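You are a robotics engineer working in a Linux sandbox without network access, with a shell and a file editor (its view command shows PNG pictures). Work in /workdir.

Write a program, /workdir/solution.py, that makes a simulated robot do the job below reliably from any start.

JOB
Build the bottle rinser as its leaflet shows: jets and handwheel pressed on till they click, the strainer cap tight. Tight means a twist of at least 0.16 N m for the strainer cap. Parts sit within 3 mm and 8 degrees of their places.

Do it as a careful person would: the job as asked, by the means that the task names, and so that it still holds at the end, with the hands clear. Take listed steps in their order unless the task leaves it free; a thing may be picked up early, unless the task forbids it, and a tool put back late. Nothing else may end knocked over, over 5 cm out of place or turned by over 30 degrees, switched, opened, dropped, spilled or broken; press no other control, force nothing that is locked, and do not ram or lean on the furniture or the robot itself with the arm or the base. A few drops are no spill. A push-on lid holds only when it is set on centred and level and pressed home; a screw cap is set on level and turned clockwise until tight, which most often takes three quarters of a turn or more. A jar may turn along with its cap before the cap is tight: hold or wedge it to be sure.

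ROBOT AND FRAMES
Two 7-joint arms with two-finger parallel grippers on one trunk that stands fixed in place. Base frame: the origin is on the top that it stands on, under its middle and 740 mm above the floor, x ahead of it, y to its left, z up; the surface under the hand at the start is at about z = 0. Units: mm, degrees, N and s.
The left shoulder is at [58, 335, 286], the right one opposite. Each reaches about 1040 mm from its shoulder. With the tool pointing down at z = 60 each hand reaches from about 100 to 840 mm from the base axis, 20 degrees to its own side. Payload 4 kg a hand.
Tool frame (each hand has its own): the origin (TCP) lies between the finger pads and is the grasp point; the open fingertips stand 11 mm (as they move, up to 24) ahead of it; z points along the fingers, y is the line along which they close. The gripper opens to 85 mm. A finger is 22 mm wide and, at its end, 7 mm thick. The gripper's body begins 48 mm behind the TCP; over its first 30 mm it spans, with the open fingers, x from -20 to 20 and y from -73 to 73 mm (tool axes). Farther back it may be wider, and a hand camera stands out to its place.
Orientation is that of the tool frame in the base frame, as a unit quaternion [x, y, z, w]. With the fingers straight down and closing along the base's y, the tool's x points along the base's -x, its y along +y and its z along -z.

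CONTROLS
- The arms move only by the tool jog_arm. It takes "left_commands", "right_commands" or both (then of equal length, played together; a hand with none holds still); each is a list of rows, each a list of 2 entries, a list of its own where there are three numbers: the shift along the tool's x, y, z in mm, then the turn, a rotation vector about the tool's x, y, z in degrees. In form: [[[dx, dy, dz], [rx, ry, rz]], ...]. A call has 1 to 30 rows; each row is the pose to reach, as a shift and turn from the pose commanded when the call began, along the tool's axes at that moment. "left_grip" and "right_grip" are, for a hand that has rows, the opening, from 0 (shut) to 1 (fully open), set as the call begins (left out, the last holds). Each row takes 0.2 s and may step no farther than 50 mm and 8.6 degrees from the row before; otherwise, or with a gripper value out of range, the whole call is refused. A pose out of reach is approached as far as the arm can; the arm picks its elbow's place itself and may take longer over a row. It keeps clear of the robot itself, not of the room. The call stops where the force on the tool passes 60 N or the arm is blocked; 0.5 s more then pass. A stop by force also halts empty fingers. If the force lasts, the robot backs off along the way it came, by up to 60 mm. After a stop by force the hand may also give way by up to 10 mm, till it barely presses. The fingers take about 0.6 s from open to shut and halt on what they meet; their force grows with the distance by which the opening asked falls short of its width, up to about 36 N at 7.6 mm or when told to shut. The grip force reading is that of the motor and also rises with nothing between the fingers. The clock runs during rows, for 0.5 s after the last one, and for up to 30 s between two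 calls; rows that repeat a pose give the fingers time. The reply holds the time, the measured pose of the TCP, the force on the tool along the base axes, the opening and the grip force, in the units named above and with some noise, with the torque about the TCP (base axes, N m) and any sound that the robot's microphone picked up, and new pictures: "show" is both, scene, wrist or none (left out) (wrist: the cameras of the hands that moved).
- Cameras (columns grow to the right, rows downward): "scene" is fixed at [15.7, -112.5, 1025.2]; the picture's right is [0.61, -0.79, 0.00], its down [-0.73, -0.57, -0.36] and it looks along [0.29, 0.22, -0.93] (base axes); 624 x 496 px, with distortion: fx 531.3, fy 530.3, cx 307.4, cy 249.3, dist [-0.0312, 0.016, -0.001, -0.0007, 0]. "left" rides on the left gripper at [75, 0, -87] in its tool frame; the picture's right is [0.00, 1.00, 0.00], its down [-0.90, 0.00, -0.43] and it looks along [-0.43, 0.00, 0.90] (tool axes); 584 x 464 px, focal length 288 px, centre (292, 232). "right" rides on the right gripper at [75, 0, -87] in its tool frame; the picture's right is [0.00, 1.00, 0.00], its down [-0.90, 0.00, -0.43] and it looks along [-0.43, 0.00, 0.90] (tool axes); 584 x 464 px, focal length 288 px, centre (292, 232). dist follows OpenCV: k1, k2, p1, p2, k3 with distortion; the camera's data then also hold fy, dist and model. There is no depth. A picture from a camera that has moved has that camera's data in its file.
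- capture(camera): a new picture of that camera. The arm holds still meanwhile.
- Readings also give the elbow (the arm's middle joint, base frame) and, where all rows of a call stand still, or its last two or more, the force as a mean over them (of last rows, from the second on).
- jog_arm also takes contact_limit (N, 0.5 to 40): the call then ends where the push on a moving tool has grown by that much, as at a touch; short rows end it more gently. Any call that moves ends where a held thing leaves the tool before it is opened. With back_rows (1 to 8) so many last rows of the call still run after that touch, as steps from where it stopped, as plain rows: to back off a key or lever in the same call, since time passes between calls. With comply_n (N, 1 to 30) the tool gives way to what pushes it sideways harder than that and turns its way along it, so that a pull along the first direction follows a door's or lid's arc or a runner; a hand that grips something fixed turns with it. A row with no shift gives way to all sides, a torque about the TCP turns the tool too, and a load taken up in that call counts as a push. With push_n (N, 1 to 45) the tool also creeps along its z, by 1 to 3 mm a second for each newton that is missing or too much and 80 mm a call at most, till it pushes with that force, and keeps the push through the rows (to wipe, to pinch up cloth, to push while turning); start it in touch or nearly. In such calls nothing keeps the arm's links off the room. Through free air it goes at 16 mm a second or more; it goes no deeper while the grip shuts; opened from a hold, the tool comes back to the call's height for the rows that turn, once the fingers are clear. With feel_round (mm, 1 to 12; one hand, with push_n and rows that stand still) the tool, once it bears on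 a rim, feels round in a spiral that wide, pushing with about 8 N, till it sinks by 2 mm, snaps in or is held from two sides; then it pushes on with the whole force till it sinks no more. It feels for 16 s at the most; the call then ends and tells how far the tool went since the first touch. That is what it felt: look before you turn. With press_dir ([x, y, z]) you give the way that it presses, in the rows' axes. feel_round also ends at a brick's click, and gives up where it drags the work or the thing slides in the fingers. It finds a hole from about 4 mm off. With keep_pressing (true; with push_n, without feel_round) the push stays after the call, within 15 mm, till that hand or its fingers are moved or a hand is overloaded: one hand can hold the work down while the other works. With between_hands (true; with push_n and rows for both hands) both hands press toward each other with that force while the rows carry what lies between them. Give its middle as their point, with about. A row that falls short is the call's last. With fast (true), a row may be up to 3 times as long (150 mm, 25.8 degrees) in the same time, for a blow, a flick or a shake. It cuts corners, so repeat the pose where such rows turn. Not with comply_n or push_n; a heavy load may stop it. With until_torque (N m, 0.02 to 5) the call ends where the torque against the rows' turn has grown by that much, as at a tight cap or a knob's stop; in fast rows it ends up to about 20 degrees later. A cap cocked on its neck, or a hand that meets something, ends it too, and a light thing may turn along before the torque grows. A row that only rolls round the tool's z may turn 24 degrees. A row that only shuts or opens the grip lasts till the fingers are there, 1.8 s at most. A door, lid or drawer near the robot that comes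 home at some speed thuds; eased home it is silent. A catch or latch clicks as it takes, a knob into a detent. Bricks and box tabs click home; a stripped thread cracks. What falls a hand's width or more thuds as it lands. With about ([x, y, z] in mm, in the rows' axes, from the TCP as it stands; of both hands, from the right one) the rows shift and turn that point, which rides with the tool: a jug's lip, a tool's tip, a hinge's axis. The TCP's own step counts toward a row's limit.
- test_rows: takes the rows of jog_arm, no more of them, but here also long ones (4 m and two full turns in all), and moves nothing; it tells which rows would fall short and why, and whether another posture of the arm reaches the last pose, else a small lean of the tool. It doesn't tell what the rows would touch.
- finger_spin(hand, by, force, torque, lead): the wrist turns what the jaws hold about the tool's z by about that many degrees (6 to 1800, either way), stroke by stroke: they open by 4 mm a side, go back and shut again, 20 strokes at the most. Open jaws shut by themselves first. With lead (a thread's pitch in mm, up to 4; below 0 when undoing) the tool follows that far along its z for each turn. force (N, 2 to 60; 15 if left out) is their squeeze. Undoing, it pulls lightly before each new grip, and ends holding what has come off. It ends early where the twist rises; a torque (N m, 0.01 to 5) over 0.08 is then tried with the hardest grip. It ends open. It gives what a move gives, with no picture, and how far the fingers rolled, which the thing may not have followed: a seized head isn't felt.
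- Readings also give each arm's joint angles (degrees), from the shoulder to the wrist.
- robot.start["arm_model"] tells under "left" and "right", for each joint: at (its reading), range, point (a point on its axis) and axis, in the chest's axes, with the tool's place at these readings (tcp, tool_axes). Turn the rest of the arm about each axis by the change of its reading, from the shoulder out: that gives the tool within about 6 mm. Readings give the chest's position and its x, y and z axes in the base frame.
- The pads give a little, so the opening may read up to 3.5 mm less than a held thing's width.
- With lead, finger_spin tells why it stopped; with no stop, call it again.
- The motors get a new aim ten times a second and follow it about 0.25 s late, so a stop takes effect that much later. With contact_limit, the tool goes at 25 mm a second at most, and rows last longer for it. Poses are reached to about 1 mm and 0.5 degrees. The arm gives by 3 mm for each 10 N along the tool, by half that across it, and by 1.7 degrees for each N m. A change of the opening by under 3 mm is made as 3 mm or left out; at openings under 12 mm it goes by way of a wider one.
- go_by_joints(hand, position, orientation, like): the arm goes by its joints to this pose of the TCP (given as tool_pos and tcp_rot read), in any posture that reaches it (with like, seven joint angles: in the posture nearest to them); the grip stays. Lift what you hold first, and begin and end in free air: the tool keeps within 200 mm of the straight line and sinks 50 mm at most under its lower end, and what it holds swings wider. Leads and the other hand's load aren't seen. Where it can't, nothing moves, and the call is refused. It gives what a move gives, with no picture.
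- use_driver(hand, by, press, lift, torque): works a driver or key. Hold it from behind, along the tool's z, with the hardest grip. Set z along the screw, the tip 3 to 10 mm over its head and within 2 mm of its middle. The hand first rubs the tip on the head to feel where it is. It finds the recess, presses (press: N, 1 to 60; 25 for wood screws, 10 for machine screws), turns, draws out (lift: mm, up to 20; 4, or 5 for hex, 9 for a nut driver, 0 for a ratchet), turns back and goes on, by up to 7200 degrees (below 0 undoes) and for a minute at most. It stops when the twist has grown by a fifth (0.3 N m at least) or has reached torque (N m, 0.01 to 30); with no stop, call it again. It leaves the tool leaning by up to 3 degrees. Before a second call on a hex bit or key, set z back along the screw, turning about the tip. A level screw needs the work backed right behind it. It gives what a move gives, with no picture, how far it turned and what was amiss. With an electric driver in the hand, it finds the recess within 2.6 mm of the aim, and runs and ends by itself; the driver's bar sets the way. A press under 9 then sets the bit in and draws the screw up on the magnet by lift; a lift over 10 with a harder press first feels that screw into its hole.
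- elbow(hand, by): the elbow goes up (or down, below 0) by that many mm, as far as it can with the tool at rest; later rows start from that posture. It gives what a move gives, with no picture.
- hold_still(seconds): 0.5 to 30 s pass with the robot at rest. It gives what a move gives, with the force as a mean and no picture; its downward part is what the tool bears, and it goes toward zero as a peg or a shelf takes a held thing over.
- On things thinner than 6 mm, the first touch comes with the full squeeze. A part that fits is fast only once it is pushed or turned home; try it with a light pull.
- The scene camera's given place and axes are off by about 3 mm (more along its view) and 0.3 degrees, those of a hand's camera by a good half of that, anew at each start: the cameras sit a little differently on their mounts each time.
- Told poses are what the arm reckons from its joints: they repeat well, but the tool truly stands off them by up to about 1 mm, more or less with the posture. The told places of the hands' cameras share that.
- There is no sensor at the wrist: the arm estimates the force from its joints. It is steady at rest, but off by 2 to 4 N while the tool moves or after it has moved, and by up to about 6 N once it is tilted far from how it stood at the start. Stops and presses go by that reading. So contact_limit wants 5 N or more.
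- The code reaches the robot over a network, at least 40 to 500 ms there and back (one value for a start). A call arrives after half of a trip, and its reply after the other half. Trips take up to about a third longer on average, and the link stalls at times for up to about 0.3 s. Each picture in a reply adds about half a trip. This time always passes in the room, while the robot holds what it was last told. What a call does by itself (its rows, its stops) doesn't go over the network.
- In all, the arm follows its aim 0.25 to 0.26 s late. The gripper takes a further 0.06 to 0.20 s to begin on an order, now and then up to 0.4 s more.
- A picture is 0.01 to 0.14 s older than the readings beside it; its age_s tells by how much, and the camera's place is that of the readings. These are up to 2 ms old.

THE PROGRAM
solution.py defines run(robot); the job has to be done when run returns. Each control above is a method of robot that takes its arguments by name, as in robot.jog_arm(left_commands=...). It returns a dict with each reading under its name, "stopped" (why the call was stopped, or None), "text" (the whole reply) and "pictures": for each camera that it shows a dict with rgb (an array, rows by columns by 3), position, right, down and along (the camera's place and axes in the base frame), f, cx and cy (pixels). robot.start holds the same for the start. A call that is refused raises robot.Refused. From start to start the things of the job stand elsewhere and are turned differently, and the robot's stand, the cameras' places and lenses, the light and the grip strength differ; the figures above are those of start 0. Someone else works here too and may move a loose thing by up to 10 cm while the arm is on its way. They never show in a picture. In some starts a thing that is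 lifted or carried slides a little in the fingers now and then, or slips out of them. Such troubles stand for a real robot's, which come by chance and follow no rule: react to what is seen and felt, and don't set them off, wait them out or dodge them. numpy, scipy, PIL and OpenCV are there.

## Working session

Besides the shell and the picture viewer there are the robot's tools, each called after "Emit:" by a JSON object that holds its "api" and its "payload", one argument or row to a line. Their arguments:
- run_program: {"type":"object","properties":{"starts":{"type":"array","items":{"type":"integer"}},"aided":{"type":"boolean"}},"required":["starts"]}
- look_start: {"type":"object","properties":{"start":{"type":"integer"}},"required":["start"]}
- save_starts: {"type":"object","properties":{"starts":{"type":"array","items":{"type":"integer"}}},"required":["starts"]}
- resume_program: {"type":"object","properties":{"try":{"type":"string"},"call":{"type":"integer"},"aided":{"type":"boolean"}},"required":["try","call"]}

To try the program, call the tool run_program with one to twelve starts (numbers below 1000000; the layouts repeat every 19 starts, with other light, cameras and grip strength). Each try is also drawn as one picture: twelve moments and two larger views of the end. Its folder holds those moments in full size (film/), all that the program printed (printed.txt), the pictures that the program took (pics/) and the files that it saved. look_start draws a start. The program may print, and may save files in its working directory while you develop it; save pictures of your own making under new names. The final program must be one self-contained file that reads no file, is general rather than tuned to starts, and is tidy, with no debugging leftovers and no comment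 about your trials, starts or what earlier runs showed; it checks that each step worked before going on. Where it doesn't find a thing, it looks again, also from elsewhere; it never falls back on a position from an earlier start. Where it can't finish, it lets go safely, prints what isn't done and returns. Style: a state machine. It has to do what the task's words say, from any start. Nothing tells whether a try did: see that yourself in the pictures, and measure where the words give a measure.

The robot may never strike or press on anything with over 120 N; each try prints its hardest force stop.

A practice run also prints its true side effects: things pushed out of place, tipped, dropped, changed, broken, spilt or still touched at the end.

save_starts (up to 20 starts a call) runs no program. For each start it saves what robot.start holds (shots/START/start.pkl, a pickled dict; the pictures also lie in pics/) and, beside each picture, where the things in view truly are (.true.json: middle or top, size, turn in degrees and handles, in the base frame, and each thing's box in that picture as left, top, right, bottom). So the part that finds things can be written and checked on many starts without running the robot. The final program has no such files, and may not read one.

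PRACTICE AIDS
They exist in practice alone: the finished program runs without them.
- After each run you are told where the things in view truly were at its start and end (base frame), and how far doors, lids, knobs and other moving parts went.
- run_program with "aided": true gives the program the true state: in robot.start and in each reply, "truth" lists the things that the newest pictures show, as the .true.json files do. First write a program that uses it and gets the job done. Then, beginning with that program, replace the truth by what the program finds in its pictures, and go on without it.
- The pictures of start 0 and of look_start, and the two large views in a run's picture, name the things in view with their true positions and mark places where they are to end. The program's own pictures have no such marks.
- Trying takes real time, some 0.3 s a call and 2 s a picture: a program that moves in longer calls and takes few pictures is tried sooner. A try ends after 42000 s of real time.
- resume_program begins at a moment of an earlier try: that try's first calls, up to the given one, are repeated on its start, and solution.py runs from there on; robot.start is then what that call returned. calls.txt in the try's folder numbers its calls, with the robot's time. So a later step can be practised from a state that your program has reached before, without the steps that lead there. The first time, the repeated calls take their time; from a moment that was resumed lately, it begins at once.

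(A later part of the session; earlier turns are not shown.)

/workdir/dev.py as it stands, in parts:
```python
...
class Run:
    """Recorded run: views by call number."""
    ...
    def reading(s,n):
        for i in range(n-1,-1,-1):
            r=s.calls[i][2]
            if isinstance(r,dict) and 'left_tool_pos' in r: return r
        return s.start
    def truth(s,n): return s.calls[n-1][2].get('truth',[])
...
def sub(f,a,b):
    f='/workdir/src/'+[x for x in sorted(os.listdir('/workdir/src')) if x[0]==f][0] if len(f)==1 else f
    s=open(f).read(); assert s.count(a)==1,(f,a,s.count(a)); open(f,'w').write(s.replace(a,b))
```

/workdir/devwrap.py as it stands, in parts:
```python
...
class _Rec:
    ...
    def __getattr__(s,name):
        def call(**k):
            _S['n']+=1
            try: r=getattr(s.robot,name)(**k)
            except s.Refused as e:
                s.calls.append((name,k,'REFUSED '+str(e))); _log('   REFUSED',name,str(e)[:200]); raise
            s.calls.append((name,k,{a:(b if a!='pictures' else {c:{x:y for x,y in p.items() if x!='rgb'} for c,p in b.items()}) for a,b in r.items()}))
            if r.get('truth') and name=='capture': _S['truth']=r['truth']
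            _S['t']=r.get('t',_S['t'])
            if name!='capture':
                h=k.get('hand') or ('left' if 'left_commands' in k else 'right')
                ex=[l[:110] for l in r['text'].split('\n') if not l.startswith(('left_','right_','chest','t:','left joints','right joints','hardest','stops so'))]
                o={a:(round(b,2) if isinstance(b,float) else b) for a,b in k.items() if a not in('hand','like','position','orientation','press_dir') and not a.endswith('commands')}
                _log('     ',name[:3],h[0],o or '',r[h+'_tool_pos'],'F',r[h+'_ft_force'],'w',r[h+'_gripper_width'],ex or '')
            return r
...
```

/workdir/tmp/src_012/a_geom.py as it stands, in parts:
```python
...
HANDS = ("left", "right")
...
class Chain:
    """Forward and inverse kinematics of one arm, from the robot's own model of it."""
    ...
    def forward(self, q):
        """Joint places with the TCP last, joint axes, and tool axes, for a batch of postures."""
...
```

```bash
cd /workdir && ls runs; W=175 ./lg 013_start3 470 515
```

```text
002_start0
003_start0
004_start0
005_start1
005_start16
005_start7
006_start0
007_start0
008_start0
009_start0
010_start0
011_start0
012_start1
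012_start16
012_start2
012_start7
013_start1
013_start18
013_start3
013_start4
013_start5
013_start6
013_start7
470 jog r {cl20} [317.3, -271.9, 50.7] F [0.1, -1.0, -0.9] w 12.8 
471 jog r [317.1, -272.1, 82.9] F [0.7, -1.2, -1.2] w 12.8 
472 held [-31.9 0. 50.8] pitch 49.0 d [0.6 0. 0.2] 0.7 score 0.60 err [-1. 0.2 0.9] tilt 94/95 0.0s
472 CARRY right jet [-43. 70.8]
474 INSERT right jet [-43. 70.8]
475 held [-32. 0.1 50.7] pitch 49.2 d [-0.1 0.1 -0.1] 0.2 score 0.64 err [-0.3 -1.3 0.6] tilt 0/1 0.0s
475 base True [325.9 -1.8 39.4] yaw 0.18 score 0.84
476 jog r {cl10} [289.5, 53.1, 121.6] F [2.9, -0.6, -2.9] w 12.8 
477 held [-32. 0.2 50.7] pitch 49.0 d [0. 0.1 0. ] 0.2 score 0.67 err [-0.2 -1.6 1.3] tilt 0/1 0.0s
478 jog r {cl10} [289.8, 53.1, 113.9] F [2.1, -0.7, -2.2] w 12.8 
479 jog r {cl7} [289.9, 53.6, 108.6] F [2.6, -1.5, -0.6] w 12.8 ['row 7: touch
479 ENGAGE right jet [-43. 70.8]
480 jog r {'push_n': 15, 'feel_round': 4} [292.1, 56.3, 102.3] F [-2.9, 0.7, 4.5] w 13.2 ['went: [2.0, 2.7, -6.1]']
481 held [-45.1 0.2 38.2] pitch 68.0 d [-13.1 -0. -12.5] 19.0 score 0.72 err [ 1.3 -5.3 -4.9] tilt 17/5 0.3s
482 jog r {cl8} [292.2, 54.2, 102.4] F [2.1, -4.4, -0.2] w 12.8 ['row 4: touch
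483 jog r [292.0, 55.6, 102.6] F [1.7, -5.3, -0.5] w 12.8 
483 LEAVE right jet [-43. 70.8]
484 jog r {grip0.27} [291.9, 55.6, 102.5] F [2.1, -1.4, -2.2] w 22.4 
485 jog r [293.2, 57.3, 162.6] F [2.4, -0.7, -3.2] w 22.4 
485 EXAMINE right jet [-43. 70.8]
490 base True [326.8 -1.6 39.2] yaw 0.26 score 0.80
490 seated [0.3 0.5 4.1] tilt 2.2 score 0.56 err [-2.3 -1.4 0.8] tilt 2/3 0.1s
490 SECURE right jet [-43. 70.8]
491 jog r {grip0.47} [255.7, 15.9, 169.8] F [1.5, -1.1, -0.6] w 40.4 
494 base True [326.8 -1.2 39.7] yaw 0.27 score 0.78
495 jog r {cl10} [283.7, 69.5, 119.9] F [1.1, 1.5, 0.0] w 40.4 
496 jog r {cl7} [284.7, 70.0, 109.7] F [0.2, 0.4, 1.4] w 40.4 
497 jog r {grip0.0} [284.6, 70.3, 110.1] F [-0.2, 0.9, 1.5] w 13.2 
498 jog r {'push_n': 30} [286.1, 72.0, 108.7] F [-2.7, -5.4, 30.3] w 13.2 
499 jog r {'push_n': 38} [286.7, 72.5, 107.2] F [-3.7, -8.3, 37.4] w 13.2 
500 jog r {'push_n': 45} [287.8, 73.3, 98.6] F [-2.2, -5.9, 44.2] w 12.8 
501 jog r {grip0.47} [287.7, 73.1, 98.5] F [1.8, -1.4, -0.6] w 40.4 
502 jog r [285.8, 71.0, 97.4] F [2.1, -0.1, 3.4] w 40.8 
502 EXAMINE right jet [-43. 70.8]
508 base True [326.5 -1.4 39.7] yaw 0.38 score 0.79
508 seated [-4. -4. 6.7] tilt 13.7 score 0.12 err [-2.5 0.8 3.9] tilt 14/5 0.1s
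508 CHOOSE right jet [-43. 70.8]
508 SEARCH right jet [-43. 70.8]
```

```bash
cd /workdir && W=140 ./jl 013_start18 jet 70
```

```text
465 part [ 392.2 -255. 22.4] 0.67 err [0.2 0. 0.4] tilt 94/95 sb0 | grasp ('7.0', True, 31.6, 'lean 24', '[-45.9 0. 37.3]')
475 held [-44.5 -0. 37.4] p69.2 d [ 1.4 -0. 0.3] 1.2 0.76 err [-0.8 0.5 0.7] tilt 93/95
477 INSERT right jet [43. 70.8]
478 held [-45. -0.1 36.1] p69.9 d [-0.5 -0.1 -1.3] 0.8 0.65 err [ 1.7 -4.3 1.4] tilt 1/4
480 held [-45.6 -0.1 34.4] p71.3 d [-0.6 -0. -1.7] 1.4 0.55 err [ 1.6 -4.8 0.8] tilt 1/6
482 jog r {cl7} [380.2, 53.8, 106.2] F [0.1, 0.7, 0.4] w 12.9 ['row 5: touch
483 jog r {p15f4} [379.9, 53.5, 103.6] F [-4.4, 0.8, 9.1] w 12.9 ['went: [-0.2, -0.1, -2.5]']
484 held [-42.2 -0.2 34.5] p71.3 d [ 3.4 -0.1 0.2] 0.3 0.77 err [ 0.8 -2.4 2.1] tilt 1/1
486 INSERT right jet [43. 70.8]
487 held [-42.3 -0.4 34.3] p71.5 d [-0.1 -0.1 -0.2] 0.2 0.74 err [ 1.1 -3.2 1.2] tilt 0/1
489 held [-42.5 -0.5 33.7] p72.0 d [-0.2 -0.1 -0.7] 0.5 0.64 err [ 1.1 -3.6 2. ] tilt 0/1
491 jog r {cl7} [379.4, 52.9, 103.6] F [0.0, 0.8, 0.8] w 12.9 ['row 4: touch
492 jog r {p15f4} [376.8, 49.6, 97.6] F [6.2, 2.1, 7.3] w 13.3 ['went: [-2.9, -2.9, -5.8]']
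493 held [-39.6 -0.1 32.5] p72.1 d [ 2.9 0.3 -1.1] 1.0 0.74 err [-0.1 -3.9 3.3] tilt 2/4
495 jog r {cl8} [379.0, 51.5, 97.5] F [1.2, 2.9, -2.2] w 13.3 ['row 4: touch
503 seated [0.3 0.6 6.4] tilt 1.8 0.74 err [-0.6 -0.6 1.5] tilt 2/2
503 SECURE right jet [43. 70.8]
511 jog r {p30} [370.3, 71.3, 105.4] F [-2.5, -7.7, 26.5] w 13.3 ['heard: snap']
518 seated [-0.5 0.2 0.2] tilt 1.1 0.64 err [-1. -0.5 1.2] tilt 1/1
522 part [ 309.8 -303.8 22.5] 0.68 err [-0.2 -0.8 0.5] tilt 94/95 sb0 | grasp ('4.2', True, 31.6, 'lean 54', '[-27.9 0. 57.8]')
532 held [-28.2 -0.6 57.4] p40.0 d [ 0.2 -0.6 -0.4] 0.1 0.60 err [ 0.1 -1.1 0.2] tilt 94/95
534 INSERT right jet [-43. 70.8]
535 held [-28.4 -0.1 57.2] p39.9 d [-0.3 0.4 -0.2] 0.1 0.72 err [ 0.2 -0.9 0.9] tilt 0/1
537 held [-28.4 -0. 57.2] p40.1 d [-0. 0.1 -0. ] 0.1 0.70 err [-0.6 -0.5 1. ] tilt 0/1
539 jog r {cl7} [290.6, 55.6, 112.8] F [0.3, -0.2, 0.1] w 12.9 ['row 6: touch
540 jog r {p15f4} [290.8, 54.0, 107.6] F [-0.5, 1.0, -0.8] w 12.9 ['went: [0.3, -1.8, -5.1]', 'row 8: sank
541 held [-28.5 -0.1 57.1] p40.2 d [-0. -0.1 -0.1] 0.1 0.71 err [ 0.3 -0.6 1.2] tilt 2/1
543 jog r {p30} [290.2, 55.4, 103.1] F [-3.0, -6.2, 28.4] w 12.9 ['heard: snap']
550 seated [-0.7 0.4 0.6] tilt 1.0 0.80 err [-0.6 -0.3 1.8] tilt 1/0
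554 part [ 500.9 -158.9 10.4] 0.60 err [-0.1 0.1 0.4] tilt 95/95 sb0 | grasp ('19.2', False, 18.6, 'lean 15', '[31.5 0. 27.6]')
563 held [31.4 -0.3 28.8] p-78.2 d [-0.3 -0.3 0.9] 1.4 0.74 err [-0.9 -0.3 0.9] tilt 94/95
563 SET_DOWN right jet [ 43. -15.2]
566 held [31.5 -0.2 28.6] p-78.5 d [ 0.1 0.1 -0.2] 0.5 0.71 err [ 0.2 -0.7 -0.1] tilt 95/96
568 jog r {cl6} [353.0, -188.8, 44.3] F [-1.8, -1.0, 1.9] w 12.9 ['row 7: touch
575 part [504.9 95.5 9.5] 0.57 err [ 1.9 1.5 -0.5] tilt 95/95 sb0 | grasp ('11.8', False, 18.6, 'lean 11', '[31.5 0. 16.5]')
585 held [31.3 -0.2 16.8] p-99.7 d [-0.2 -0.2 0.3] 0.8 0.70 err [1.2 1.8 0.1] tilt 94/95
585 SET_DOWN left jet [ 43. -15.2]
588 held [31.2 -0. 17. ] p-99.5 d [-0.1 0.1 0.1] 0.7 0.62 err [ 1.1 0.3 -1.2] tilt 95/95
590 jog l {cl6} [393.0, 189.5, 43.8] F [0.5, -1.4, 0.7] w 12.9 ['row 6: touch
597 part [ 353.6 -188.9 21.6] 0.70 err [-0.4 0.1 -0.4] tilt 94/95 sb1 | grasp ('5.4', True, 31.6, 'lean 24', '[-41.4 0. 35.8]')
607 held [-39.9 -0.2 36.3] p69.1 d [ 1.1 -0.2 0.2] 0.9 0.73 err [-0.3 -0.1 0.1] tilt 93/95
609 INSERT right jet [ 43. -15.2]
610 held [-40.5 -0.3 34.7] p69.8 d [-0.6 -0.1 -1.6] 0.7 0.61 err [-0.9 -1.3 -0.1] tilt 1/2
612 held [-41.2 -0.3 32.8] p71.5 d [-0.7 -0. -1.9] 1.7 0.64 err [-0.7 -2. 0.5] tilt 2/1
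614 jog r {cl7} [372.5, -34.5, 100.9] F [-0.1, 1.5, 1.2] w 12.9 ['row 6: touch
615 jog r {p15f4} [374.1, -38.9, 93.9] F [-2.4, 3.0, 1.3] w 12.9 ['went: [1.4, -4.2, -6.9]', 'row 8: sank
616 held [-40. -0.3 33.7] p70.2 d [ 1.2 -0. 0.8] 1.3 0.72 err [-0.5 -1.4 0.6] tilt 5/4
619 held [-39.7 -0.1 31. ] p72.7 d [ 0.3 0.2 -2.7] 2.5 0.70 err [-0.3 -2.4 1.8] tilt 1/2
620 jog r {p38} [373.0, -33.7, 88.3] F [3.9, -0.6, 31.0] w 12.9 ['heard: snap']
627 seated [-0.6 -0.5 1.4] tilt 2.1 0.83 err [-0.4 -0.9 1.7] tilt 2/2
632 part [403.8 189.6 21.7] 0.71 err [ 0.8 1.6 -0.3] tilt 94/95 sb1 | grasp ('7.1', True, 31.6, 'lean 34', '[39.5 0. 45.5]')
642 held [39.5 -0.3 47. ] p-58.9 d [-0.3 -0.3 0.8] 1.2 0.75 err [0.6 0.7 0. ] tilt 93/95
645 INSERT left jet [-43. -15.2]
646 held [39.8 -0.1 46.6] p-59.3 d [ 0.3 0.3 -0.4] 0.5 0.69 err [1.5 0.4 0.1] tilt 1/2
648 held [39.8 -0. 46.7] p-59.2 d [0. 0.1 0. ] 0.2 0.59 err [1.5 0.6 0.7] tilt 1/1
650 jog l {cl7} [279.6, -34.3, 107.8] F [-0.3, -0.4, -0.5] w 12.9 ['row 7: touch
651 jog l {p15f4} [277.3, -37.0, 102.4] F [1.0, -0.6, 0.1] w 12.9 ['went: [-2.0, -2.6, -5.3]', 'row 8: sank
652 held [39.8 -0. 46.7] p-59.2 d [0. 0. 0.] 0.0 0.00 err [1.6 0.4 0.7] tilt 4/3
654 jog l {p30} [279.0, -34.8, 98.2] F [-3.1, -0.2, 30.3] w 12.9 ['heard: snap']
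661 seated [-0.9 0.1 2.5] tilt 0.9 0.80 err [1.1 0.8 2.2] tilt 1/0
661 SECURE left jet [-43. -15.2]
678 seated [-0.8 -0. 1.6] tilt 0.9 0.80 err [1.2 0.9 1.6] tilt 1/0
678 FINISH left jet [-43. -15.2]
```

```bash
cd /workdir && W=140 ./jl 013_start4 jet 110
```

```text
412 part [ 403.6 -174.4 22.4] 0.64 err [0.6 0.6 0.4] tilt 95/95 sb0 | grasp ('8.6', True, 18.6, 'lean 25', '[-48.9 0. 38.8]')
422 held [-46.6 0. 39.9] p67.3 d [1.8 0. 1.5] 3.0 0.70 err [ 0.4 -0.5 0.8] tilt 92/93
424 INSERT right jet [43. 70.8]
425 held [-46.6 -0.1 39.8] p67.3 d [-0.1 -0.1 -0.2] 0.1 0.73 err [-0.2 -1.6 0.9] tilt 0/1
427 held [-46.5 -0.1 40. ] p67.2 d [ 0.1 -0. 0.3] 0.1 0.71 err [-0.2 -0.9 1.5] tilt 0/1
429 jog r {cl7} [377.2, 53.0, 109.7] F [0.0, 0.4, 1.9] w 12.8 ['row 5: touch
430 jog r {p15f4} [376.5, 53.7, 103.7] F [0.6, -1.6, 8.8] w 12.8 ['went: [-1.0, 0.9, -5.7]']
431 held [-46.1 -0.1 37.8] p69.9 d [ 0.5 0. -2.2] 2.7 0.65 err [-0.8 -0.2 1.1] tilt 1/3
433 held [-45.5 -0.5 36.7] p71.7 d [ 0.6 -0.4 -1.1] 1.9 0.59 err [-1.2 0.8 2.4] tilt 1/6
435 held [-42.3 -1.1 37.4] p71.7 d [ 3.1 -0.6 0.7] 0.4 0.62 err [-2.5 3.6 -0.3] tilt 1/6
437 INSERT right jet [43. 70.8]
438 held [-40.6 -1.6 39.1] p66.0 d [ 1.7 -0.5 1.7] 5.7 0.58 err [-2.6 2.3 0.1] tilt 3/2
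440 held [-41. -1.9 38.2] p66.8 d [-0.4 -0.3 -1. ] 0.8 0.57 err [-2.4 1.8 0.5] tilt 1/5
442 jog r {cl7} [377.1, 53.0, 104.4] F [1.1, 0.5, 2.4] w 12.8 ['row 5: touch
443 jog r {p15f4} [383.2, 54.0, 101.5] F [-3.5, 11.1, 6.4] w 12.8 ['went: [6.2, 1.0, -2.8]']
444 held [-37.6 -1.5 39.7] p66.7 d [3.4 0.4 1.5] 0.1 0.57 err [-2.8 4.2 1.9] tilt 1/13
446 INSERT right jet [43. 70.8]
447 held [-38.7 -1.4 37.2] p68.7 d [-1. 0. -2.5] 2.0 0.56 err [-1.7 3.5 2.2] tilt 2/14
448 jog r {cl10} [383.3, 50.1, 124.8] F [0.4, 1.2, 0.0] w 12.8 ['row 5: touch
449 held [-38.7 -1.6 37. ] p68.9 d [-0.1 -0.2 -0.1] 0.2 0.60 err [-2.4 3.3 2.2] tilt 1/12
450 jog r {cl10} [379.9, 50.5, 116.3] F [0.3, 1.4, 0.2] w 12.8 ['row 6: touch
451 jog r {cl7} [380.1, 50.4, 116.0] F [0.7, 1.8, 2.2] w 12.8 ['row 4: touch
452 jog r {p15f4} [379.2, 57.4, 106.9] F [0.3, 1.2, 2.0] w 12.8 ['went: [-1.1, 6.7, -9.2]', 'row 8: sank
453 held [-39.2 -1.4 36.6] p69.7 d [-0.4 0.2 -0.5] 0.9 0.61 err [-2.1 2.9 2. ] tilt 1/12
455 INSERT right jet [43. 70.8]
456 held [-39.1 -1.6 36.9] p69.5 d [ 0.1 -0.2 0.3] 0.3 0.62 err [-2.6 3.5 2.3] tilt 1/12
458 held [-39.1 -1.6 36.9] p69.5 d [ 0. -0. 0.] 0.0 0.60 err [-2.3 3.1 1.9] tilt 0/12
460 jog r {cl7} [376.6, 51.5, 102.6] F [0.5, 1.2, 3.4] w 12.8 ['row 5: touch
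461 jog r {p15f4} [384.2, 44.7, 87.7] F [0.4, 0.0, 3.6] w 12.8 ['went: [6.7, -5.0, -13.1]', 'row 8: sank
462 held [-36.3 -1.2 37.8] p69.5 d [2.7 0.4 0.9] 0.3 0.66 err [-2.5 5.1 3.2] tilt 1/19
464 INSERT right jet [43. 70.8]
465 held [-36.1 -1. 38.5] p68.8 d [0.2 0.2 0.7] 0.7 0.60 err [-3.1 5.8 3.5] tilt 2/19
465 SET_DOWN right jet [43. 70.8]
467 REFUSED go_by_joints it found no way there; nothing moved
469 REFUSED go_by_joints it found no way there; nothing moved
472 held [-37.7 -0.8 38. ] p70.5 d [-1.6 0.2 -0.5] 1.7 0.63 err [ 1.1 0.7 -5.9] tilt 97/115
474 jog r {cl6} [302.4, -221.9, 48.8] F [0.1, 2.6, -0.7] w 12.8 ['row 5: touch
481 part [488. 78.5 18.2] 0.63 err [0. 0.5 1.2] tilt 81/80 sb0 | grasp ('3.8', True, 31.6, 'lean 20', '[-52. 0. 51.]')
490 jog l [459.1, 75.2, 96.8] F [-0.9, -0.2, -0.5] w 0.0 ['row 6: LEFT
492 held [-52.3 0. 50.9] p60.1 d [0. 0. 0.] 0.0 0.00 err [37.4 6.5 52.5] tilt 81/95
492 !! TROUBLE the jet isn't in the fingers
493 SEARCH left jet [ 43. -15.2]
505 part [449.8 72.2 23.4] 0.62 err [-0.2 1.2 1.4] tilt 94/95 sb0 | grasp ('8.7', True, 31.6, 'lean 13', '[51.2 0. 27. ]')
511 jog l {cl8} [437.0, 71.2, 48.5] F [-0.2, -0.7, 1.2] w 32.0 ['row 5: touch
511 !! TROUBLE the fingers met something
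517 part [ 430.4 -357.8 17.5] 0.59 err [0.4 0.2 1.5] tilt 107/106 sb0 | grasp ('5.3', True, 31.6, 'lean 46', '[-50.5 0. 49.7]')
527 held [-50.6 0. 49.8] p59.6 d [0. 0. 0.] 0.0 0.00 err [0.5 0.2 0.9] tilt 107/106
529 INSERT right jet [43. 70.8]
530 held [-52.4 0.6 40.5] p66.5 d [-1.8 0.6 -9.3] 6.9 0.47 err [ 2.3 -5.1 3.4] tilt 7/1
532 held [-52. 0.7 41.4] p65.1 d [0.4 0.2 0.9] 1.4 0.42 err [ 2.1 -5.1 3. ] tilt 1/8
534 jog r {cl7} [373.8, 54.8, 117.0] F [-0.8, 1.1, -0.4] w 13.6 ['row 4: touch
535 jog r {p15f4} [378.6, 52.0, 110.1] F [-2.2, 1.4, 6.9] w 13.6 ['went: [4.5, -3.0, -3.5]']
536 held [-50.4 0.7 44.8] p62.9 d [ 1.6 -0. 3.4] 2.3 0.51 err [ 2.6 -6.4 1.1] tilt 3/14
539 INSERT right jet [43. 70.8]
540 held [-62. -0.2 31.7] p79.5 d [-11.6 -0.9 -13.1] 16.6 0.58 err [ 3.7 -12. -4.6] tilt 17/11
542 INSERT right jet [43. 70.8]
543 held [-40.9 -0.5 56.7] p49.9 d [21.1 -0.3 25. ] 29.6 0.74 err [ 1.3 -1.8 2.2] tilt 30/29
545 INSERT right jet [43. 70.8]
546 held [-41.1 -0.8 56.4] p49.9 d [-0.2 -0.3 -0.2] 0.3 0.66 err [-0.3 -1.1 3. ] tilt 0/1
548 held [-41.6 -1. 55.8] p50.5 d [-0.5 -0.2 -0.6] 0.6 0.73 err [-0. -1.7 3.1] tilt 1/1
550 jog r {cl7} [373.1, 53.5, 120.5] F [1.8, 0.8, 3.1] w 13.6 ['row 4: touch
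551 jog r {p15f4} [373.3, 52.5, 113.4] F [3.6, -1.5, 8.2] w 13.6 ['went: [0.0, -0.9, -7.2]']
552 held [-41.7 -0.8 55.3] p50.9 d [-0.1 0.2 -0.5] 0.4 0.70 err [-0.6 -0.8 1.3] tilt 1/0
554 held [-37.5 -0.1 50.9] p50.9 d [ 4.2 0.7 -4.4] 0.7 0.57 err [-0.3 0.8 6.7] tilt 2/4
557 INSERT right jet [43. 70.8]
558 held [-37.6 0.3 50.7] p50.8 d [-0.2 0.4 -0.2] 0.5 0.67 err [-0.2 -1.7 6.7] tilt 2/1
558 SET_DOWN right jet [43. 70.8]
562 held [-35.2 0.3 50. ] p49.1 d [ 2.4 -0.1 -0.6] 1.6 0.66 err [ 4.7 -7.7 1.6] tilt 93/95
571 part [ 372.4 -397.8 9.8] 0.53 err [ 0.4 0.2 -0.2] tilt 95/95 sb0 | grasp ('4.9', True, 31.6, 'lean 24', '[-51.9 0. 40.7]')
581 held [-53.3 0.2 42.4] p69.0 d [-0.4 0.2 1.2] 1.4 0.68 err [-0.9 1.1 -0. ] tilt 93/95
582 go_ r [388.4, -341.8, 103.1] F [-0.2, 3.5, -0.9] w 0.0 ['stopped: LEFT
582 !! TROUBLE stopped: LEFT
584 held [-53.3 0.2 42.4] p69.0 d [0. 0. 0.] 0.0 0.00 err [-39.5 -18.3 81.6] tilt 86/89
584 !! TROUBLE the jet isn't in the fingers
585 SEARCH right jet [43. 70.8]
597 part [ 372.5 -163.5 21.9] 0.65 err [ 0.5 0.5 -0.1] tilt 94/95 sb0 | grasp ('4.6', True, 31.6, 'lean 24', '[-50.9 0. 40. ]')
606 held [-48.7 -0.1 41.2] p68.4 d [ 1.6 -0.1 0.4] 1.5 0.75 err [ 0.8 -0.7 -0.1] tilt 93/95
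609 INSERT right jet [43. 70.8]
610 held [-49.5 -0.7 39.3] p69.6 d [-0.7 -0.5 -1.9] 1.3 0.69 err [-0.1 -1.1 1.1] tilt 1/2
612 held [-49.9 -0.1 38. ] p70.7 d [-0.5 0.5 -1.3] 1.1 0.59 err [ 0.8 -2.2 1.4] tilt 1/1
614 jog r {cl7} [377.3, 56.3, 111.9] F [1.2, 1.4, 4.4] w 12.8 ['row 4: touch
615 jog r {p15f4} [379.6, 52.2, 105.4] F [2.2, 2.1, 2.4] w 12.8 ['went: [2.1, -4.5, -6.9]', 'row 8: sank
616 held [-48.9 -0.3 38.3] p69.8 d [ 1.1 -0.1 0.3] 0.9 0.74 err [ 0.6 -2.1 2.4] tilt 3/2
619 INSERT right jet [43. 70.8]
620 held [-48.8 -0.5 38.5] p69.7 d [ 0.1 -0.2 0.2] 0.1 0.71 err [ 0.5 -1.6 1.8] tilt 0/1
622 held [-48.8 -1.6 38.4] p69.7 d [-0.1 -1.2 -0.2] 0.8 0.67 err [ 0. -1.6 1.7] tilt 1/1
624 jog r {cl7} [377.2, 56.1, 111.8] F [1.4, 0.5, 1.9] w 12.8 ['row 4: touch
625 jog r {p15f4} [375.4, 58.2, 104.2] F [0.9, 2.1, 8.1] w 12.8 ['went: [-2.1, 1.7, -7.9]']
626 held [-48.3 -2. 35.8] p72.7 d [ 0.5 -0.4 -2.5] 3.0 0.62 err [-0.8 -1. 2. ] tilt 2/5
628 jog r {cl8} [375.8, 55.8, 103.9] F [0.4, 1.2, 2.0] w 12.8 ['row 3: touch
636 seated [-0.7 0.9 0.7] tilt 1.2 0.46 err [ 0.9 -0.3 -3.1] tilt 1/3
636 SECURE right jet [43. 70.8]
644 jog r {p30} [367.3, 72.1, 100.3] F [-4.2, -4.7, 30.0] w 13.2 ['heard: snap']
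651 seated [ 0.3 0.6 -0.6] tilt 0.4 0.78 err [ 0.5 -0.2 0.9] tilt 0/0
655 part [ 408.4 -336.6 19.2] 0.67 err [0.4 0.4 0.2] tilt 88/89 sb0 | grasp ('5.1', True, 31.6, 'lean 18', '[-54.4 0. 41.5]')
665 held [-54. -0.5 40.8] p70.2 d [ 0.1 -0.5 -0.2] 0.2 0.76 err [-0.4 -0.2 0.8] tilt 89/89
667 INSERT right jet [-43. 70.8]
668 held [-53.3 0. 42.6] p67.6 d [0.7 0.5 1.8] 2.6 0.66 err [ 0. -0.9 1.2] tilt 3/2
670 held [-53.3 0.1 42.6] p67.7 d [-0. 0.1 -0.1] 0.1 0.60 err [ 0.3 -1.3 1.3] tilt 0/1
672 jog r {cl7} [291.9, 54.0, 115.6] F [1.6, 0.0, 2.9] w 13.6 ['row 7: touch
673 jog r {p15f4} [291.8, 54.8, 111.3] F [-0.3, -0.3, 7.6] w 13.6 ['went: [-0.3, 0.7, -3.9]']
674 held [-52.8 -0. 40.5] p69.2 d [ 0.5 -0.1 -2.1] 1.5 0.71 err [-0.1 -0.6 0.2] tilt 1/1
676 held [-53. -0.2 37. ] p71.7 d [-0.2 -0.2 -3.5] 2.5 0.70 err [-0.1 -1. 1.3] tilt 2/3
678 jog r {p38} [291.9, 54.5, 102.9] F [0.9, 0.1, 37.6] w 13.6 ['heard: snap']
685 seated [-1.4 0.4 1.1] tilt 0.9 0.76 err [-0.8 -0.5 1.9] tilt 1/0
690 part [450. 71.9 22.7] 0.69 err [ 0. -0.1 0.7] tilt 94/95 sb1 | grasp ('6.9', False, 31.6, 'lean 4', '[29. 0. 18.]')
700 held [28.3 -0.3 19.4] p-89.2 d [-0.6 -0.3 0.4] 0.8 0.75 err [-0. 0.4 0.6] tilt 94/95
700 SET_DOWN left jet [ 43. -15.2]
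703 held [28.5 -0.3 19.1] p-89.6 d [ 0.2 0. -0.3] 0.6 0.67 err [0. 0.2 0.5] tilt 95/96
705 jog l {cl6} [397.4, 180.8, 42.5] F [0.2, -1.0, 1.5] w 12.8 ['row 7: touch
```

```bash
cd /workdir && cat > tmp/x.py <<'E'
from dev import *
R=Run('013_start3')
for n in (498,500,501,502,503):
    name,k,r=R.calls[n-1]
    print(n,name,{a:(b if not a.endswith('commands') else (len(b),np.round(b[-1],1).tolist())) for a,b in k.items()})
    print('   ',[l for l in r['text'].split('\n') if not l.startswith(('left','chest'))])
print([t for t in R.truth(508) if t['name'] in('spray jet','neck cone')][:6])
E
python3 - < tmp/x.py; W=150 B=1 ./lg 013_start3 655 700
```

```text
498 jog_arm {'right_commands': (8, [[0.0, 0.0, 0.0], [0.0, 0.0, 0.0]]), 'push_n': 30, 'press_dir': [-0.000683613758226602, 0.0018789383998041103, 0.9999980011293618]}
    ['t: 1164.0', 'right_tool_pos: [286.1, 72.0, 108.7]', 'right_tcp_rot: [0.94, 0.341, 0.001, -0.001]', 'right_ft_force: [-2.7, -5.4, 30.3]', 'right_mean force: [-2.62, -4.51, 25.63]', 'right_ft_torque: [-0.28, 0.14, 0.13]', 'right_gripper_width: 13.2', 'right_grip_force: 46.6', 'right_joint angles: [60.0, 33.7, -0.7, 100.1, 0.6, 46.0, -21.1]', 'right_elbow: [181.1, -130.0, 635.8]', "right joints allow a turn about the tool's z of: [210.0, -250.0]"]
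500 jog_arm {'right_commands': (8, [[0.0, 0.0, 0.0], [0.0, 0.0, 0.0]]), 'push_n': 45, 'press_dir': [-0.01588885799833191, 0.0027461482920077673, 0.9998699929796208]}
    ['t: 1169.2', 'right_tool_pos: [287.8, 73.3, 98.6]', 'right_tcp_rot: [0.94, 0.342, 0.007, -0.005]', 'right_ft_force: [-2.2, -5.9, 44.2]', 'right_mean force: [-2.2, -6.27, 40.82]', 'right_ft_torque: [-0.29, 0.3, 0.05]', 'right_gripper_width: 12.8', 'right_grip_force: 46.5', 'right_joint angles: [59.9, 34.5, -0.7, 101.1, 0.7, 43.5, -21.0]', 'right_elbow: [184.1, -126.0, 633.0]', "right joints allow a turn about the tool's z of: [210.0, -250.0]"]
501 jog_arm {'right_commands': (1, [[0.0, 0.0, 0.0], [0.0, 0.0, 0.0]]), 'right_grip': 0.47058823529411764}
    ['t: 1171.0', 'right_tool_pos: [287.7, 73.1, 98.5]', 'right_tcp_rot: [0.94, 0.342, 0.007, -0.005]', 'right_ft_force: [1.8, -1.4, -0.6]', 'right_mean force: [1.44, -0.94, 0.17]', 'right_ft_torque: [0.11, 0.26, 0.16]', 'right_gripper_width: 40.4', 'right_grip_force: 0.1', 'right_joint angles: [59.9, 34.5, -0.8, 101.2, 0.7, 43.4, -21.1]', 'right_elbow: [184.1, -126.8, 632.9]', "right joints allow a turn about the tool's z of: [210.0, -250.0]"]
502 jog_arm {'right_commands': (3, [[0.3, -0.0, -20.0], [0.0, 0.0, 0.0]])}
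    ['t: 1172.6', 'right_tool_pos: [285.8, 71.0, 97.4]', 'right_tcp_rot: [0.94, 0.341, 0.002, -0.001]', 'right_ft_force: [2.1, -0.1, 3.4]', 'right_ft_torque: [-0.04, 0.3, 0.04]', 'right_gripper_width: 40.8', 'right_grip_force: 2.1', 'right_joint angles: [60.0, 34.7, -0.8, 100.9, 0.7, 44.2, -21.2]', 'right_elbow: [185.1, -124.9, 632.1]', "right joints allow a turn about the tool's z of: [210.0, -250.0]"]
503 go_by_joints {'hand': 'right', 'position': [285.24939866479383, 70.73991899609668, 138.0846090623523], 'like': [59.96509720639034, 30.85515538755671, -0.8416191284989353, 98.59296254520478, 0.6455641934195698, 50.30953887025068, -21.214911971068478], 'orientation': [0.9400535845813028, 0.34101943866264584, 0.002000114007515019, -0.00100005700554229]}
    ['t: 1174.2', 'right_tool_pos: [284.9, 70.5, 138.1]', 'right_tcp_rot: [0.94, 0.342, 0.002, -0.001]', 'right_ft_force: [1.6, 0.4, -0.3]', 'right_ft_torque: [-0.12, 0.16, 0.01]', 'right_gripper_width: 40.4', 'right_grip_force: 0.0', 'right_joint angles: [59.8, 30.9, -1.1, 98.6, 0.8, 50.4, -21.2]', 'right_elbow: [172.9, -145.9, 647.1]']
[{'name': 'neck cone', 'centre': [284.0, 70.0, 61.0], 'size': [52.0, 52.0, 28.0], 'yaw': -39.0, 'tilt': 0, 'foot_top_z': [47.0, 75.0]}, {'name': 'neck cone', 'centre': [370.0, -16.0, 61.0], 'size': [52.0, 52.0, 28.0], 'yaw': -133.0, 'tilt': 1, 'foot_top_z': [47.0, 76.0]}, {'name': 'neck cone', 'centre': [370.0, 70.0, 61.0], 'size': [52.0, 52.0, 28.0], 'yaw': -140.0, 'tilt': 0, 'foot_top_z': [47.0, 75.0]}, {'name': 'neck cone', 'centre': [285.0, -17.0, 61.0], 'size': [52.0, 52.0, 28.0], 'yaw': -90.0, 'tilt': 0, 'foot_top_z': [47.0, 75.0]}, {'name': 'spray jet', 'centre': [486.0, -87.0, 17.0], 'size': [24.0, 24.0, 80.0], 'yaw': 138.0, 'tilt': 80, 'foot_top_z': [-7.0, 40.0]}, {'name': 'spray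 jet', 'centre': [370.0, 70.0, 81.0], 'size': [24.0, 24.0, 80.0], 'yaw': 6.0, 'tilt': 0, 'foot_top_z': [40.0, 121.0]}]
655 jog r {'push_n': 15, 'feel_round': 4} [288.7, 77.1, 119.1] F [-6.2, -10.7, 10.2] w 13.2 ['went: [1.1, 6.7, -5.8]']
656 held [ 4.6 0.9 75. ] pitch -5.3 d [ 3.3 0.9 -1.2] 2.8 score 0.65 err [-1.9 1.1 -0.9] tilt 4/4 0.0s
659 held [ 4. 2.1 74.8] pitch -5.2 d [-0.6 1.2 -0.2] 0.7 score 0.62 err [-2.8 1. -0.8] tilt 1/2 0.0s
661 held [ 0.5 1.3 71.6] pitch -5.2 d [-3.6 -0.8 -3.1] 0.6 score 0.64 err [-5. 2.5 -3.9] tilt 1/4 0.1s
661 LEAVE right jet [-43. 70.8]
663 EXAMINE right jet [-43. 70.8]
668 seated [0.7 0.3 1.6] tilt 1.1 score 0.37 err [-2.5 -2. 1.1] tilt 1/4 0.1s
668 SECURE right jet [-43. 70.8]
680 EXAMINE right jet [-43. 70.8]
685 seated [0.9 0.1 2.2] tilt 0.9 score 0.20 err [-2.5 -1.5 1.8] tilt 1/5 0.1s
685 SEARCH right jet [-43. 70.8]
693 update {} 0.5s ('jet', [485, -87, 20], 0.52) ('jet', [380, -391, 11], 0.53) ('jet', [290, 73, 89], 0.65)
698 PICK left jet [ 43. -15.2]
698 part [289.6 74.7 87.3] 0.47 err [-1.4 1.7 3.3] tilt 7/5 setbacks 0 | grasp ('0.8', True, 31.6, 'lean 7', '[-0. 0. 78.]') 5.2s
```

```bash
cd /workdir && cat > tmp/x.py <<'E'
from dev import *
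np.set_printoptions(precision=1,suppress=True,linewidth=200)
cnt=0
for run in ('013_start3','013_start4','013_start18'):
    R=Run(run); print(run)
    for i,(name,k,r) in enumerate(R.calls):
        if name=='jog_arm' and 'push_n' in k and i>380:
            h='left' if 'left_commands' in k else 'right'
            p0=np.array(R.reading(i)[h+'_tool_pos'])
            line='%d p%d%s d%s'%(i+1,k['push_n'],'f'*('feel_round' in k),np.array(r[h+'_tool_pos'])-p0)
            for j in range(i+1,i+5):
                n2,k2,r2=R.calls[j]
                if n2=='capture': continue
                if n2!='jog_arm' or 'push_n' in k2: break
                q=R.reading(j); rot=Rotation.from_quat(q[h+'_tcp_rot']).as_matrix()
                cmd=rot@k2[h+'_commands'][-1][0]; act=np.array(r2[h+'_tool_pos'])-q[h+'_tool_pos']
                line+=' | %s err%s%s'%('grip' if h+'_grip' in k2 else 'cmd%s'%cmd,act-cmd,'S'*bool(r2['stopped']))
                if np.linalg.norm(cmd)>0: break
            print(re.sub(r'\s+',' ',line)); cnt+=1
            if cnt%22==0: break
E
python3 - < tmp/x.py
```

```text
013_start3
448 p15f d[ 3.9 2.1 -6.5] | cmd[-1.7 -1.5 0. ] err[ 0. 0.1 -0.2]
451 p30 d[ 0.4 0.8 -5. ] | grip err[-0.2 -0.5 -0.2] | cmd[-0. -0. 44.] err[ -0.7 -0.8 -16.6]
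480 p15f d[ 2.2 2.7 -6.3] | cmd[ 0. -0. 9.] err[ 0.1 -2.1 -8.9]S
498 p30 d[ 1.5 1.7 -1.4]
499 p38 d[ 0.6 0.5 -1.5]
500 p45 d[ 1.1 0.8 -8.6] | grip err[-0.1 -0.2 -0.1] | cmd[ 0.1 -0.1 20. ] err[ -2. -2. -21.1]
655 p15f d[ 0.8 6.5 -6.1] | cmd[ 0.3 -5.6 0.1] err[0.6 0.6 0. ]
658 p30 d[ 0.3 0.9 -1.1]
660 p38 d[ 1.4 -1.1 -6.4] | grip err[-0.5 0.3 -0.7] | cmd[-0.3 -0.5 48. ] err[ 3.1 4.5 -15.4]
676 p30 d[ 0.6 1. -0.2]
677 p38 d[ 0.2 0.1 -0.2]
678 p45 d[ 0. 0.2 -0.2] | grip err[-0.2 -0.4 -0.1] | cmd[-0. 0. 20.] err[ -0.8 -0.9 -22.2]
013_start4
430 p15f d[-0.7 0.7 -6. ]
432 p30 d[-0.8 2.3 -1.4]
434 p38 d[-0.5 1.1 -5.1] | cmd[-0. 0. 9.] err[-0.1 0.2 -9.1]
443 p15f d[ 6.1 1. -2.9] | cmd[-0. 0. 9.] err[ 5.6 -6.5 -3.9]
452 p15f d[-0.9 7. -9.1] | cmd[0. 0. 9.] err[-0.5 -0.1 -0. ]
461 p15f d[ 7.6 -6.8 -14.9] | cmd[0. 0. 9.] err[ 0.2 -0. -0.2]
535 p15f d[ 4.8 -2.8 -6.9] | cmd[-1.3 3.2 1. ] err[ 0.2 -0.5 0.5]
551 p15f d[ 0.2 -1. -7.1]
553 p30 d[-1.1 3.9 -2.1] | cmd[0.8 2.4 0.6] err[ 0.4 -1.3 -0.2]
615 p15f d[ 2.3 -4.1 -6.5] | cmd[-1.3 2.7 1. ] err[-0.3 -0.3 0.3]
013_start18
483 p15f d[-0.3 -0.3 -2.6] | cmd[-0. 0. 9.] err[ 3.2 -1.1 -4.4]
492 p15f d[-2.6 -3.3 -6. ] | cmd[1.6 1. 0. ] err[ 0.3 0.4 -0. ]
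511 p30 d[ 0.4 1. -6.8] | grip err[-0.1 0. 0.1] | cmd[ 0. 0. 20.] err[ -0.7 -1. -14.5]
540 p15f d[ 0.2 -1.6 -5.2] | cmd[-1.1 1.6 0.5] err[0.1 0.2 0.1]
543 p30 d[ 0.4 -0.4 -5.1] | grip err[ 0.1 -0.1 -0.1] | cmd[-0.3 -0.1 56. ] err[ -0.5 0.8 -12.7]
615 p15f d[ 1.6 -4.4 -7. ] | cmd[-0.4 4.2 1.7] err[-0.1 -0.1 0.3]
618 p30 d[-0.8 0.7 -2.6]
620 p38 d[ 0.2 0.4 -5. ] | grip err[-0.1 -0.1 -0.1] | cmd[-0.7 -0.1 64. ] err[ 0.5 1.3 -14.2]
651 p15f d[-2.3 -2.7 -5.4] | cmd[1.6 3.2 1.3] err[ 0.4 0.2 -0.1]
654 p30 d[-0.3 -1.2 -5.4] | grip err[-0.2 0.1 -0.1] | cmd[-0.1 0. 56. ] err[ 1.2 1.7 -13.5]
669 p30 d[ 0.3 -0.1 0. ]
670 p38 d[ 0. -0.1 -0.2]
671 p45 d[-0.2 -1.4 -6.4] | grip err[-0.1 0.1 -0.1] | cmd[ 0. -0. 20.] err[ 0.2 2.1 -19.8]
```

```bash
cd /workdir && cat > tmp/x.py <<'E'
from dev import *
R=Run('013_start3')
for n,(name,k,r) in enumerate(R.calls,1):
    if name=='capture' and 474<n<720:
        T=R.truth(n)
        j=[t for t in T if t['name']=='spray jet' and abs(t['centre'][0]-286)<20 and abs(t['centre'][1]-70)<20]
        c=[t for t in T if t['name']=='neck cone' and abs(t['centre'][0]-286)<20 and abs(t['centre'][1]-70)<20]
        if j:
            s='%s %s %s | %s'%(j[0]['centre'],j[0]['tilt'],j[0]['foot_top_z'],c and (c[0]['centre'],c[0]['tilt']))
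            if s!=globals().get('last'): print(n,s)
            last=s
E
python3 - < tmp/x.py; W=130 ./lg 013_start3 508 660 | grep -v "jog [lr].* w [0-9.]* $" | grep "PICK\|TROUB\|part\|INSERT" | head -30
```

```text
475 [283.0, 70.0, 128.0] 1 [87.0, 168.0] | ([284.0, 70.0, 61.0], 0)
477 [283.0, 70.0, 103.0] 1 [63.0, 143.0] | ([284.0, 70.0, 61.0], 0)
481 [285.0, 73.0, 86.0] 5 [44.0, 127.0] | ([284.0, 70.0, 61.0], 0)
488 [285.0, 72.0, 86.0] 3 [45.0, 127.0] | ([284.0, 70.0, 61.0], 0)
506 [287.0, 72.0, 85.0] 5 [43.0, 126.0] | ([284.0, 70.0, 61.0], 0)
535 [286.0, 73.0, 85.0] 4 [44.0, 126.0] | ([289.0, 73.0, 61.0], 0)
551 [286.0, 73.0, 85.0] 5 [44.0, 127.0] | ([289.0, 73.0, 61.0], 0)
567 [286.0, 73.0, 86.0] 3 [45.0, 126.0] | ([288.0, 73.0, 61.0], 0)
583 [286.0, 73.0, 86.0] 3 [45.0, 127.0] | ([288.0, 73.0, 61.0], 0)
620 [286.0, 73.0, 87.0] 3 [46.0, 128.0] | ([288.0, 73.0, 61.0], 0)
636 [286.0, 73.0, 90.0] 4 [49.0, 131.0] | ([288.0, 73.0, 61.0], 0)
648 [285.0, 73.0, 122.0] 4 [81.0, 163.0] | ([288.0, 73.0, 61.0], 0)
650 [286.0, 67.0, 130.0] 1 [90.0, 171.0] | ([288.0, 73.0, 61.0], 0)
652 [287.0, 69.0, 103.0] 2 [63.0, 144.0] | ([288.0, 73.0, 61.0], 0)
656 [289.0, 75.0, 85.0] 4 [44.0, 126.0] | ([288.0, 73.0, 61.0], 0)
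659 [290.0, 73.0, 84.0] 2 [44.0, 125.0] | ([288.0, 73.0, 61.0], 0)
661 [291.0, 72.0, 84.0] 4 [43.0, 125.0] | ([288.0, 73.0, 61.0], 0)
666 [291.0, 74.0, 84.0] 4 [43.0, 125.0] | ([288.0, 73.0, 61.0], 0)
683 [291.0, 73.0, 84.0] 5 [43.0, 125.0] | ([288.0, 73.0, 61.0], 0)
711 [291.0, 73.0, 84.0] 5 [43.0, 125.0] | ([287.0, 73.0, 61.0], 0)
521 PICK left jet [ 43. -15.2]
521 part [291. 72.2 87.7] 0.59 err [4. 0.2 2.7] tilt 7/5 setbacks 0 | grasp ('0.7', True, 31.6, 'lean 7', '[-0. 0. 78.]') 4.7s
531 !! TROUBLE the jet didn't come along
537 PICK left jet [ 43. -15.2]
537 part [286.4 74.1 84.2] 0.63 err [ 0.4 1.1 -0.8] tilt 3/4 setbacks 1 | grasp ('0.8', True, 31.6, 'lean 10', '[-10.4 -0. 77.1]')
547 !! TROUBLE the jet didn't come along
553 PICK right jet [-43. 70.8]
553 part [283.9 73. 88.2] 0.75 err [-2.1 0. 3.2] tilt 2/5 setbacks 2 | grasp ('0.8', True, 31.6, 'lean 1', '[ 0. 0. 67.7]') 1.0s
563 !! TROUBLE the jet didn't come along
569 PICK left jet [ 43. -15.2]
569 part [288.7 74.2 93.7] 0.60 err [2.7 1.2 7.7] tilt 7/3 setbacks 3 | grasp ('0.9', True, 31.6, 'lean 7', '[ 9. -0. 74.1]') 1.4s
579 !! TROUBLE the jet didn't come along
585 PICK left jet [ 43. -15.2]
585 part [289.2 73.2 92.9] 0.58 err [3.2 0.2 6.9] tilt 8/3 setbacks 4 | grasp ('0.8', True, 31.6, 'lean 8', '[-0. 0. 74.5]') 0.9s
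595 !! TROUBLE the jet didn't come along
606 PICK left jet [ 43. -15.2]
606 part [285.8 74. 86.2] 0.75 err [-0.2 1. 0.2] tilt 3/3 setbacks 0 | grasp ('0.7', True, 31.6, 'lean 2', '[ 0. -0. 78.]') 5.4s
616 !! TROUBLE the jet didn't come along
622 PICK left jet [ 43. -15.2]
622 part [286.9 74.8 88.3] 0.75 err [0.9 1.8 1.3] tilt 5/3 setbacks 1 | grasp ('0.8', True, 31.6, 'lean 5', '[ 0. 0. 66.1]') 1.3s
632 !! TROUBLE the jet didn't come along
638 PICK right jet [-43. 70.8]
638 part [284.1 72.2 88.7] 0.72 err [-1.9 -0.8 -1.3] tilt 3/4 setbacks 2 | grasp ('0.8', True, 31.6, 'lean 2', '[ 0. 0. 75.7]') 1.
649 INSERT right jet [-43. 70.8]
```

```bash
cd /workdir && cat > tmp/x.py <<'E'
from dev import *
from collections import defaultdict
np.set_printoptions(precision=2,suppress=True,linewidth=200)
G=defaultdict(list); D=[]
for run in ('013_start3','013_start4','013_start18','013_start6','013_start7','012_start2'):
    R=Run(run); prev={'left':'start','right':'start'}; lastpush={}
    ch={h:Chain(R.start['arm_model'][h],np.array(R.start['chest position'],float)) for h in HANDS}
    for i,(name,k,r) in enumerate(R.calls):
        if name=='capture' or isinstance(r,str): continue
        h=k.get('hand') or ('left' if 'left_commands' in k else 'right')
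        kind=name if name!='jog_arm' else 'feel' if 'feel_round' in k else 'push' if 'push_n' in k else 'touch' if r['stopped'] else 'grip' if h+'_grip' in k or not np.any(k[h+'_commands']) else 'plain'
        if kind=='plain':
            q=R.reading(i); rot=Rotation.from_quat(q[h+'_tcp_rot']).as_matrix()
            cmd=rot@k[h+'_commands'][-1][0]; act=np.array(r[h+'_tool_pos'])-q[h+'_tool_pos']
            G[prev[h]].append(act-cmd)
            if prev[h]=='push' and cmd[2]>18 and abs(r[h+'_ft_force'][2])<4 and act[2]>3:
                p=lastpush[h]; D.append((ch[h],np.array(p[h+'_joint angles']),np.array(p[h+'_ft_force'])-r[h+'_ft_force'],np.array(p[h+'_ft_torque'])-r[h+'_ft_torque'],-(np.array(r[h+'_tool_pos'])-p[h+'_tool_pos']-cmd)))
        if kind!='grip': prev[h]=kind
        if kind=='push': lastpush[h]=r
for k,v in G.items():
    v=np.array(v); print(k,len(v),'mean',v.mean(0),'rms',np.sqrt((v**2).mean(0)),'max',np.abs(v).max(0))
A=[];b=[]
for c,q,F,T,d in D:
    pl,ax,rot=c.forward(q); pl,ax,rot=pl[0],ax[0],rot[0]
    Jv=np.cross(ax,pl[7]-pl[:7]); tau=Jv@F/1000+ax@T
    z=rot[:,2]
    A.append(np.stack([(Jv[:4].T@tau[:4])/2000,(Jv[4:].T@tau[4:])/500,z*(z@F),F-z*(z@F)],1)); b.append(d)
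A=np.concatenate(A); b=np.concatenate(b)
x=np.linalg.lstsq(A,b,rcond=None)[0]; print(len(D),x,(A@x-b).reshape(-1,3).std(0))
print(np.c_[b.reshape(-1,3),(A@x-b).reshape(-1,3),[d[2] for d in D]][-14:])
E
python3 - < tmp/x.py
```

```text
go_by_joints 316 mean [-0.09  0.04 -0.05] rms [0.47 0.42 0.49] max [2.2 2.2 3.8]
plain 684 mean [ 0.05 -0.04 -0.01] rms [0.47 0.53 1.25] max [ 4.63  8.28 16.3 ]
finger_spin 7 mean [-0.09 -0.09  0.17] rms [0.43 0.26 0.24] max [0.94 0.42 0.4 ]
push 55 mean [ -0.17   0.11 -12.64] rms [ 1.52  1.63 13.82] max [ 6.42  6.1  22.2 ]
touch 69 mean [-0.14  0.08  0.24] rms [0.66 0.45 1.  ] max [3.76 2.17 5.56]
feel 26 mean [ 0.18 -0.33 -0.09] rms [1.38 1.55 1.7 ] max [5.6  6.5  4.98]
40 [1.69 0.98 0.3  0.11] [0.9  0.83 0.86]
[[-1.51  0.93 19.19  0.43 -0.58 -1.1  -1.7  -7.3  38.3 ]
 [ 6.42  0.89 18.3   0.5   0.3  -1.04  4.3  -4.6  30.8 ]
 [ 0.75 -1.02 13.2  -0.91 -0.1  -0.62 -5.3   3.2  29.2 ]
 [ 0.04 -0.49  9.2  -0.13  0.22  1.95 -2.2  -4.7  30.1 ]
 [ 0.4   1.86 14.8  -1.08 -0.35  0.63 -6.8  -5.4  30.7 ]
 [ 0.5  -1.16 15.2   0.52  0.38  0.46 -4.5   5.7  33.  ]
 [-0.9   1.7  14.1   0.4  -0.15  0.59 -1.7  -2.8  29.7 ]
 [ 0.9  -0.4  14.1  -1.18 -0.66 -0.43 -2.5  -8.5  28.7 ]
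 [-2.9   6.1  14.9   0.7   0.24  0.07 -2.6   7.3  29.2 ]
 [ 1.37 -0.95 14.79 -1.54  1.44 -0.64 -1.7  -5.   28.8 ]
 [-1.33 -1.76 12.97 -0.26  1.03 -1.08  3.   -2.   28.2 ]
 [ 0.2   0.32  0.9  -0.37 -0.53  0.85 -0.7  -1.3   3.8 ]
 [-0.23 -0.75 12.8   0.21  1.67  0.22 -0.3  -2.7  29.7 ]
 [-3.68  0.59 12.   -0.52  0.58 -0.37 -2.3  -0.9  28.9 ]]
```

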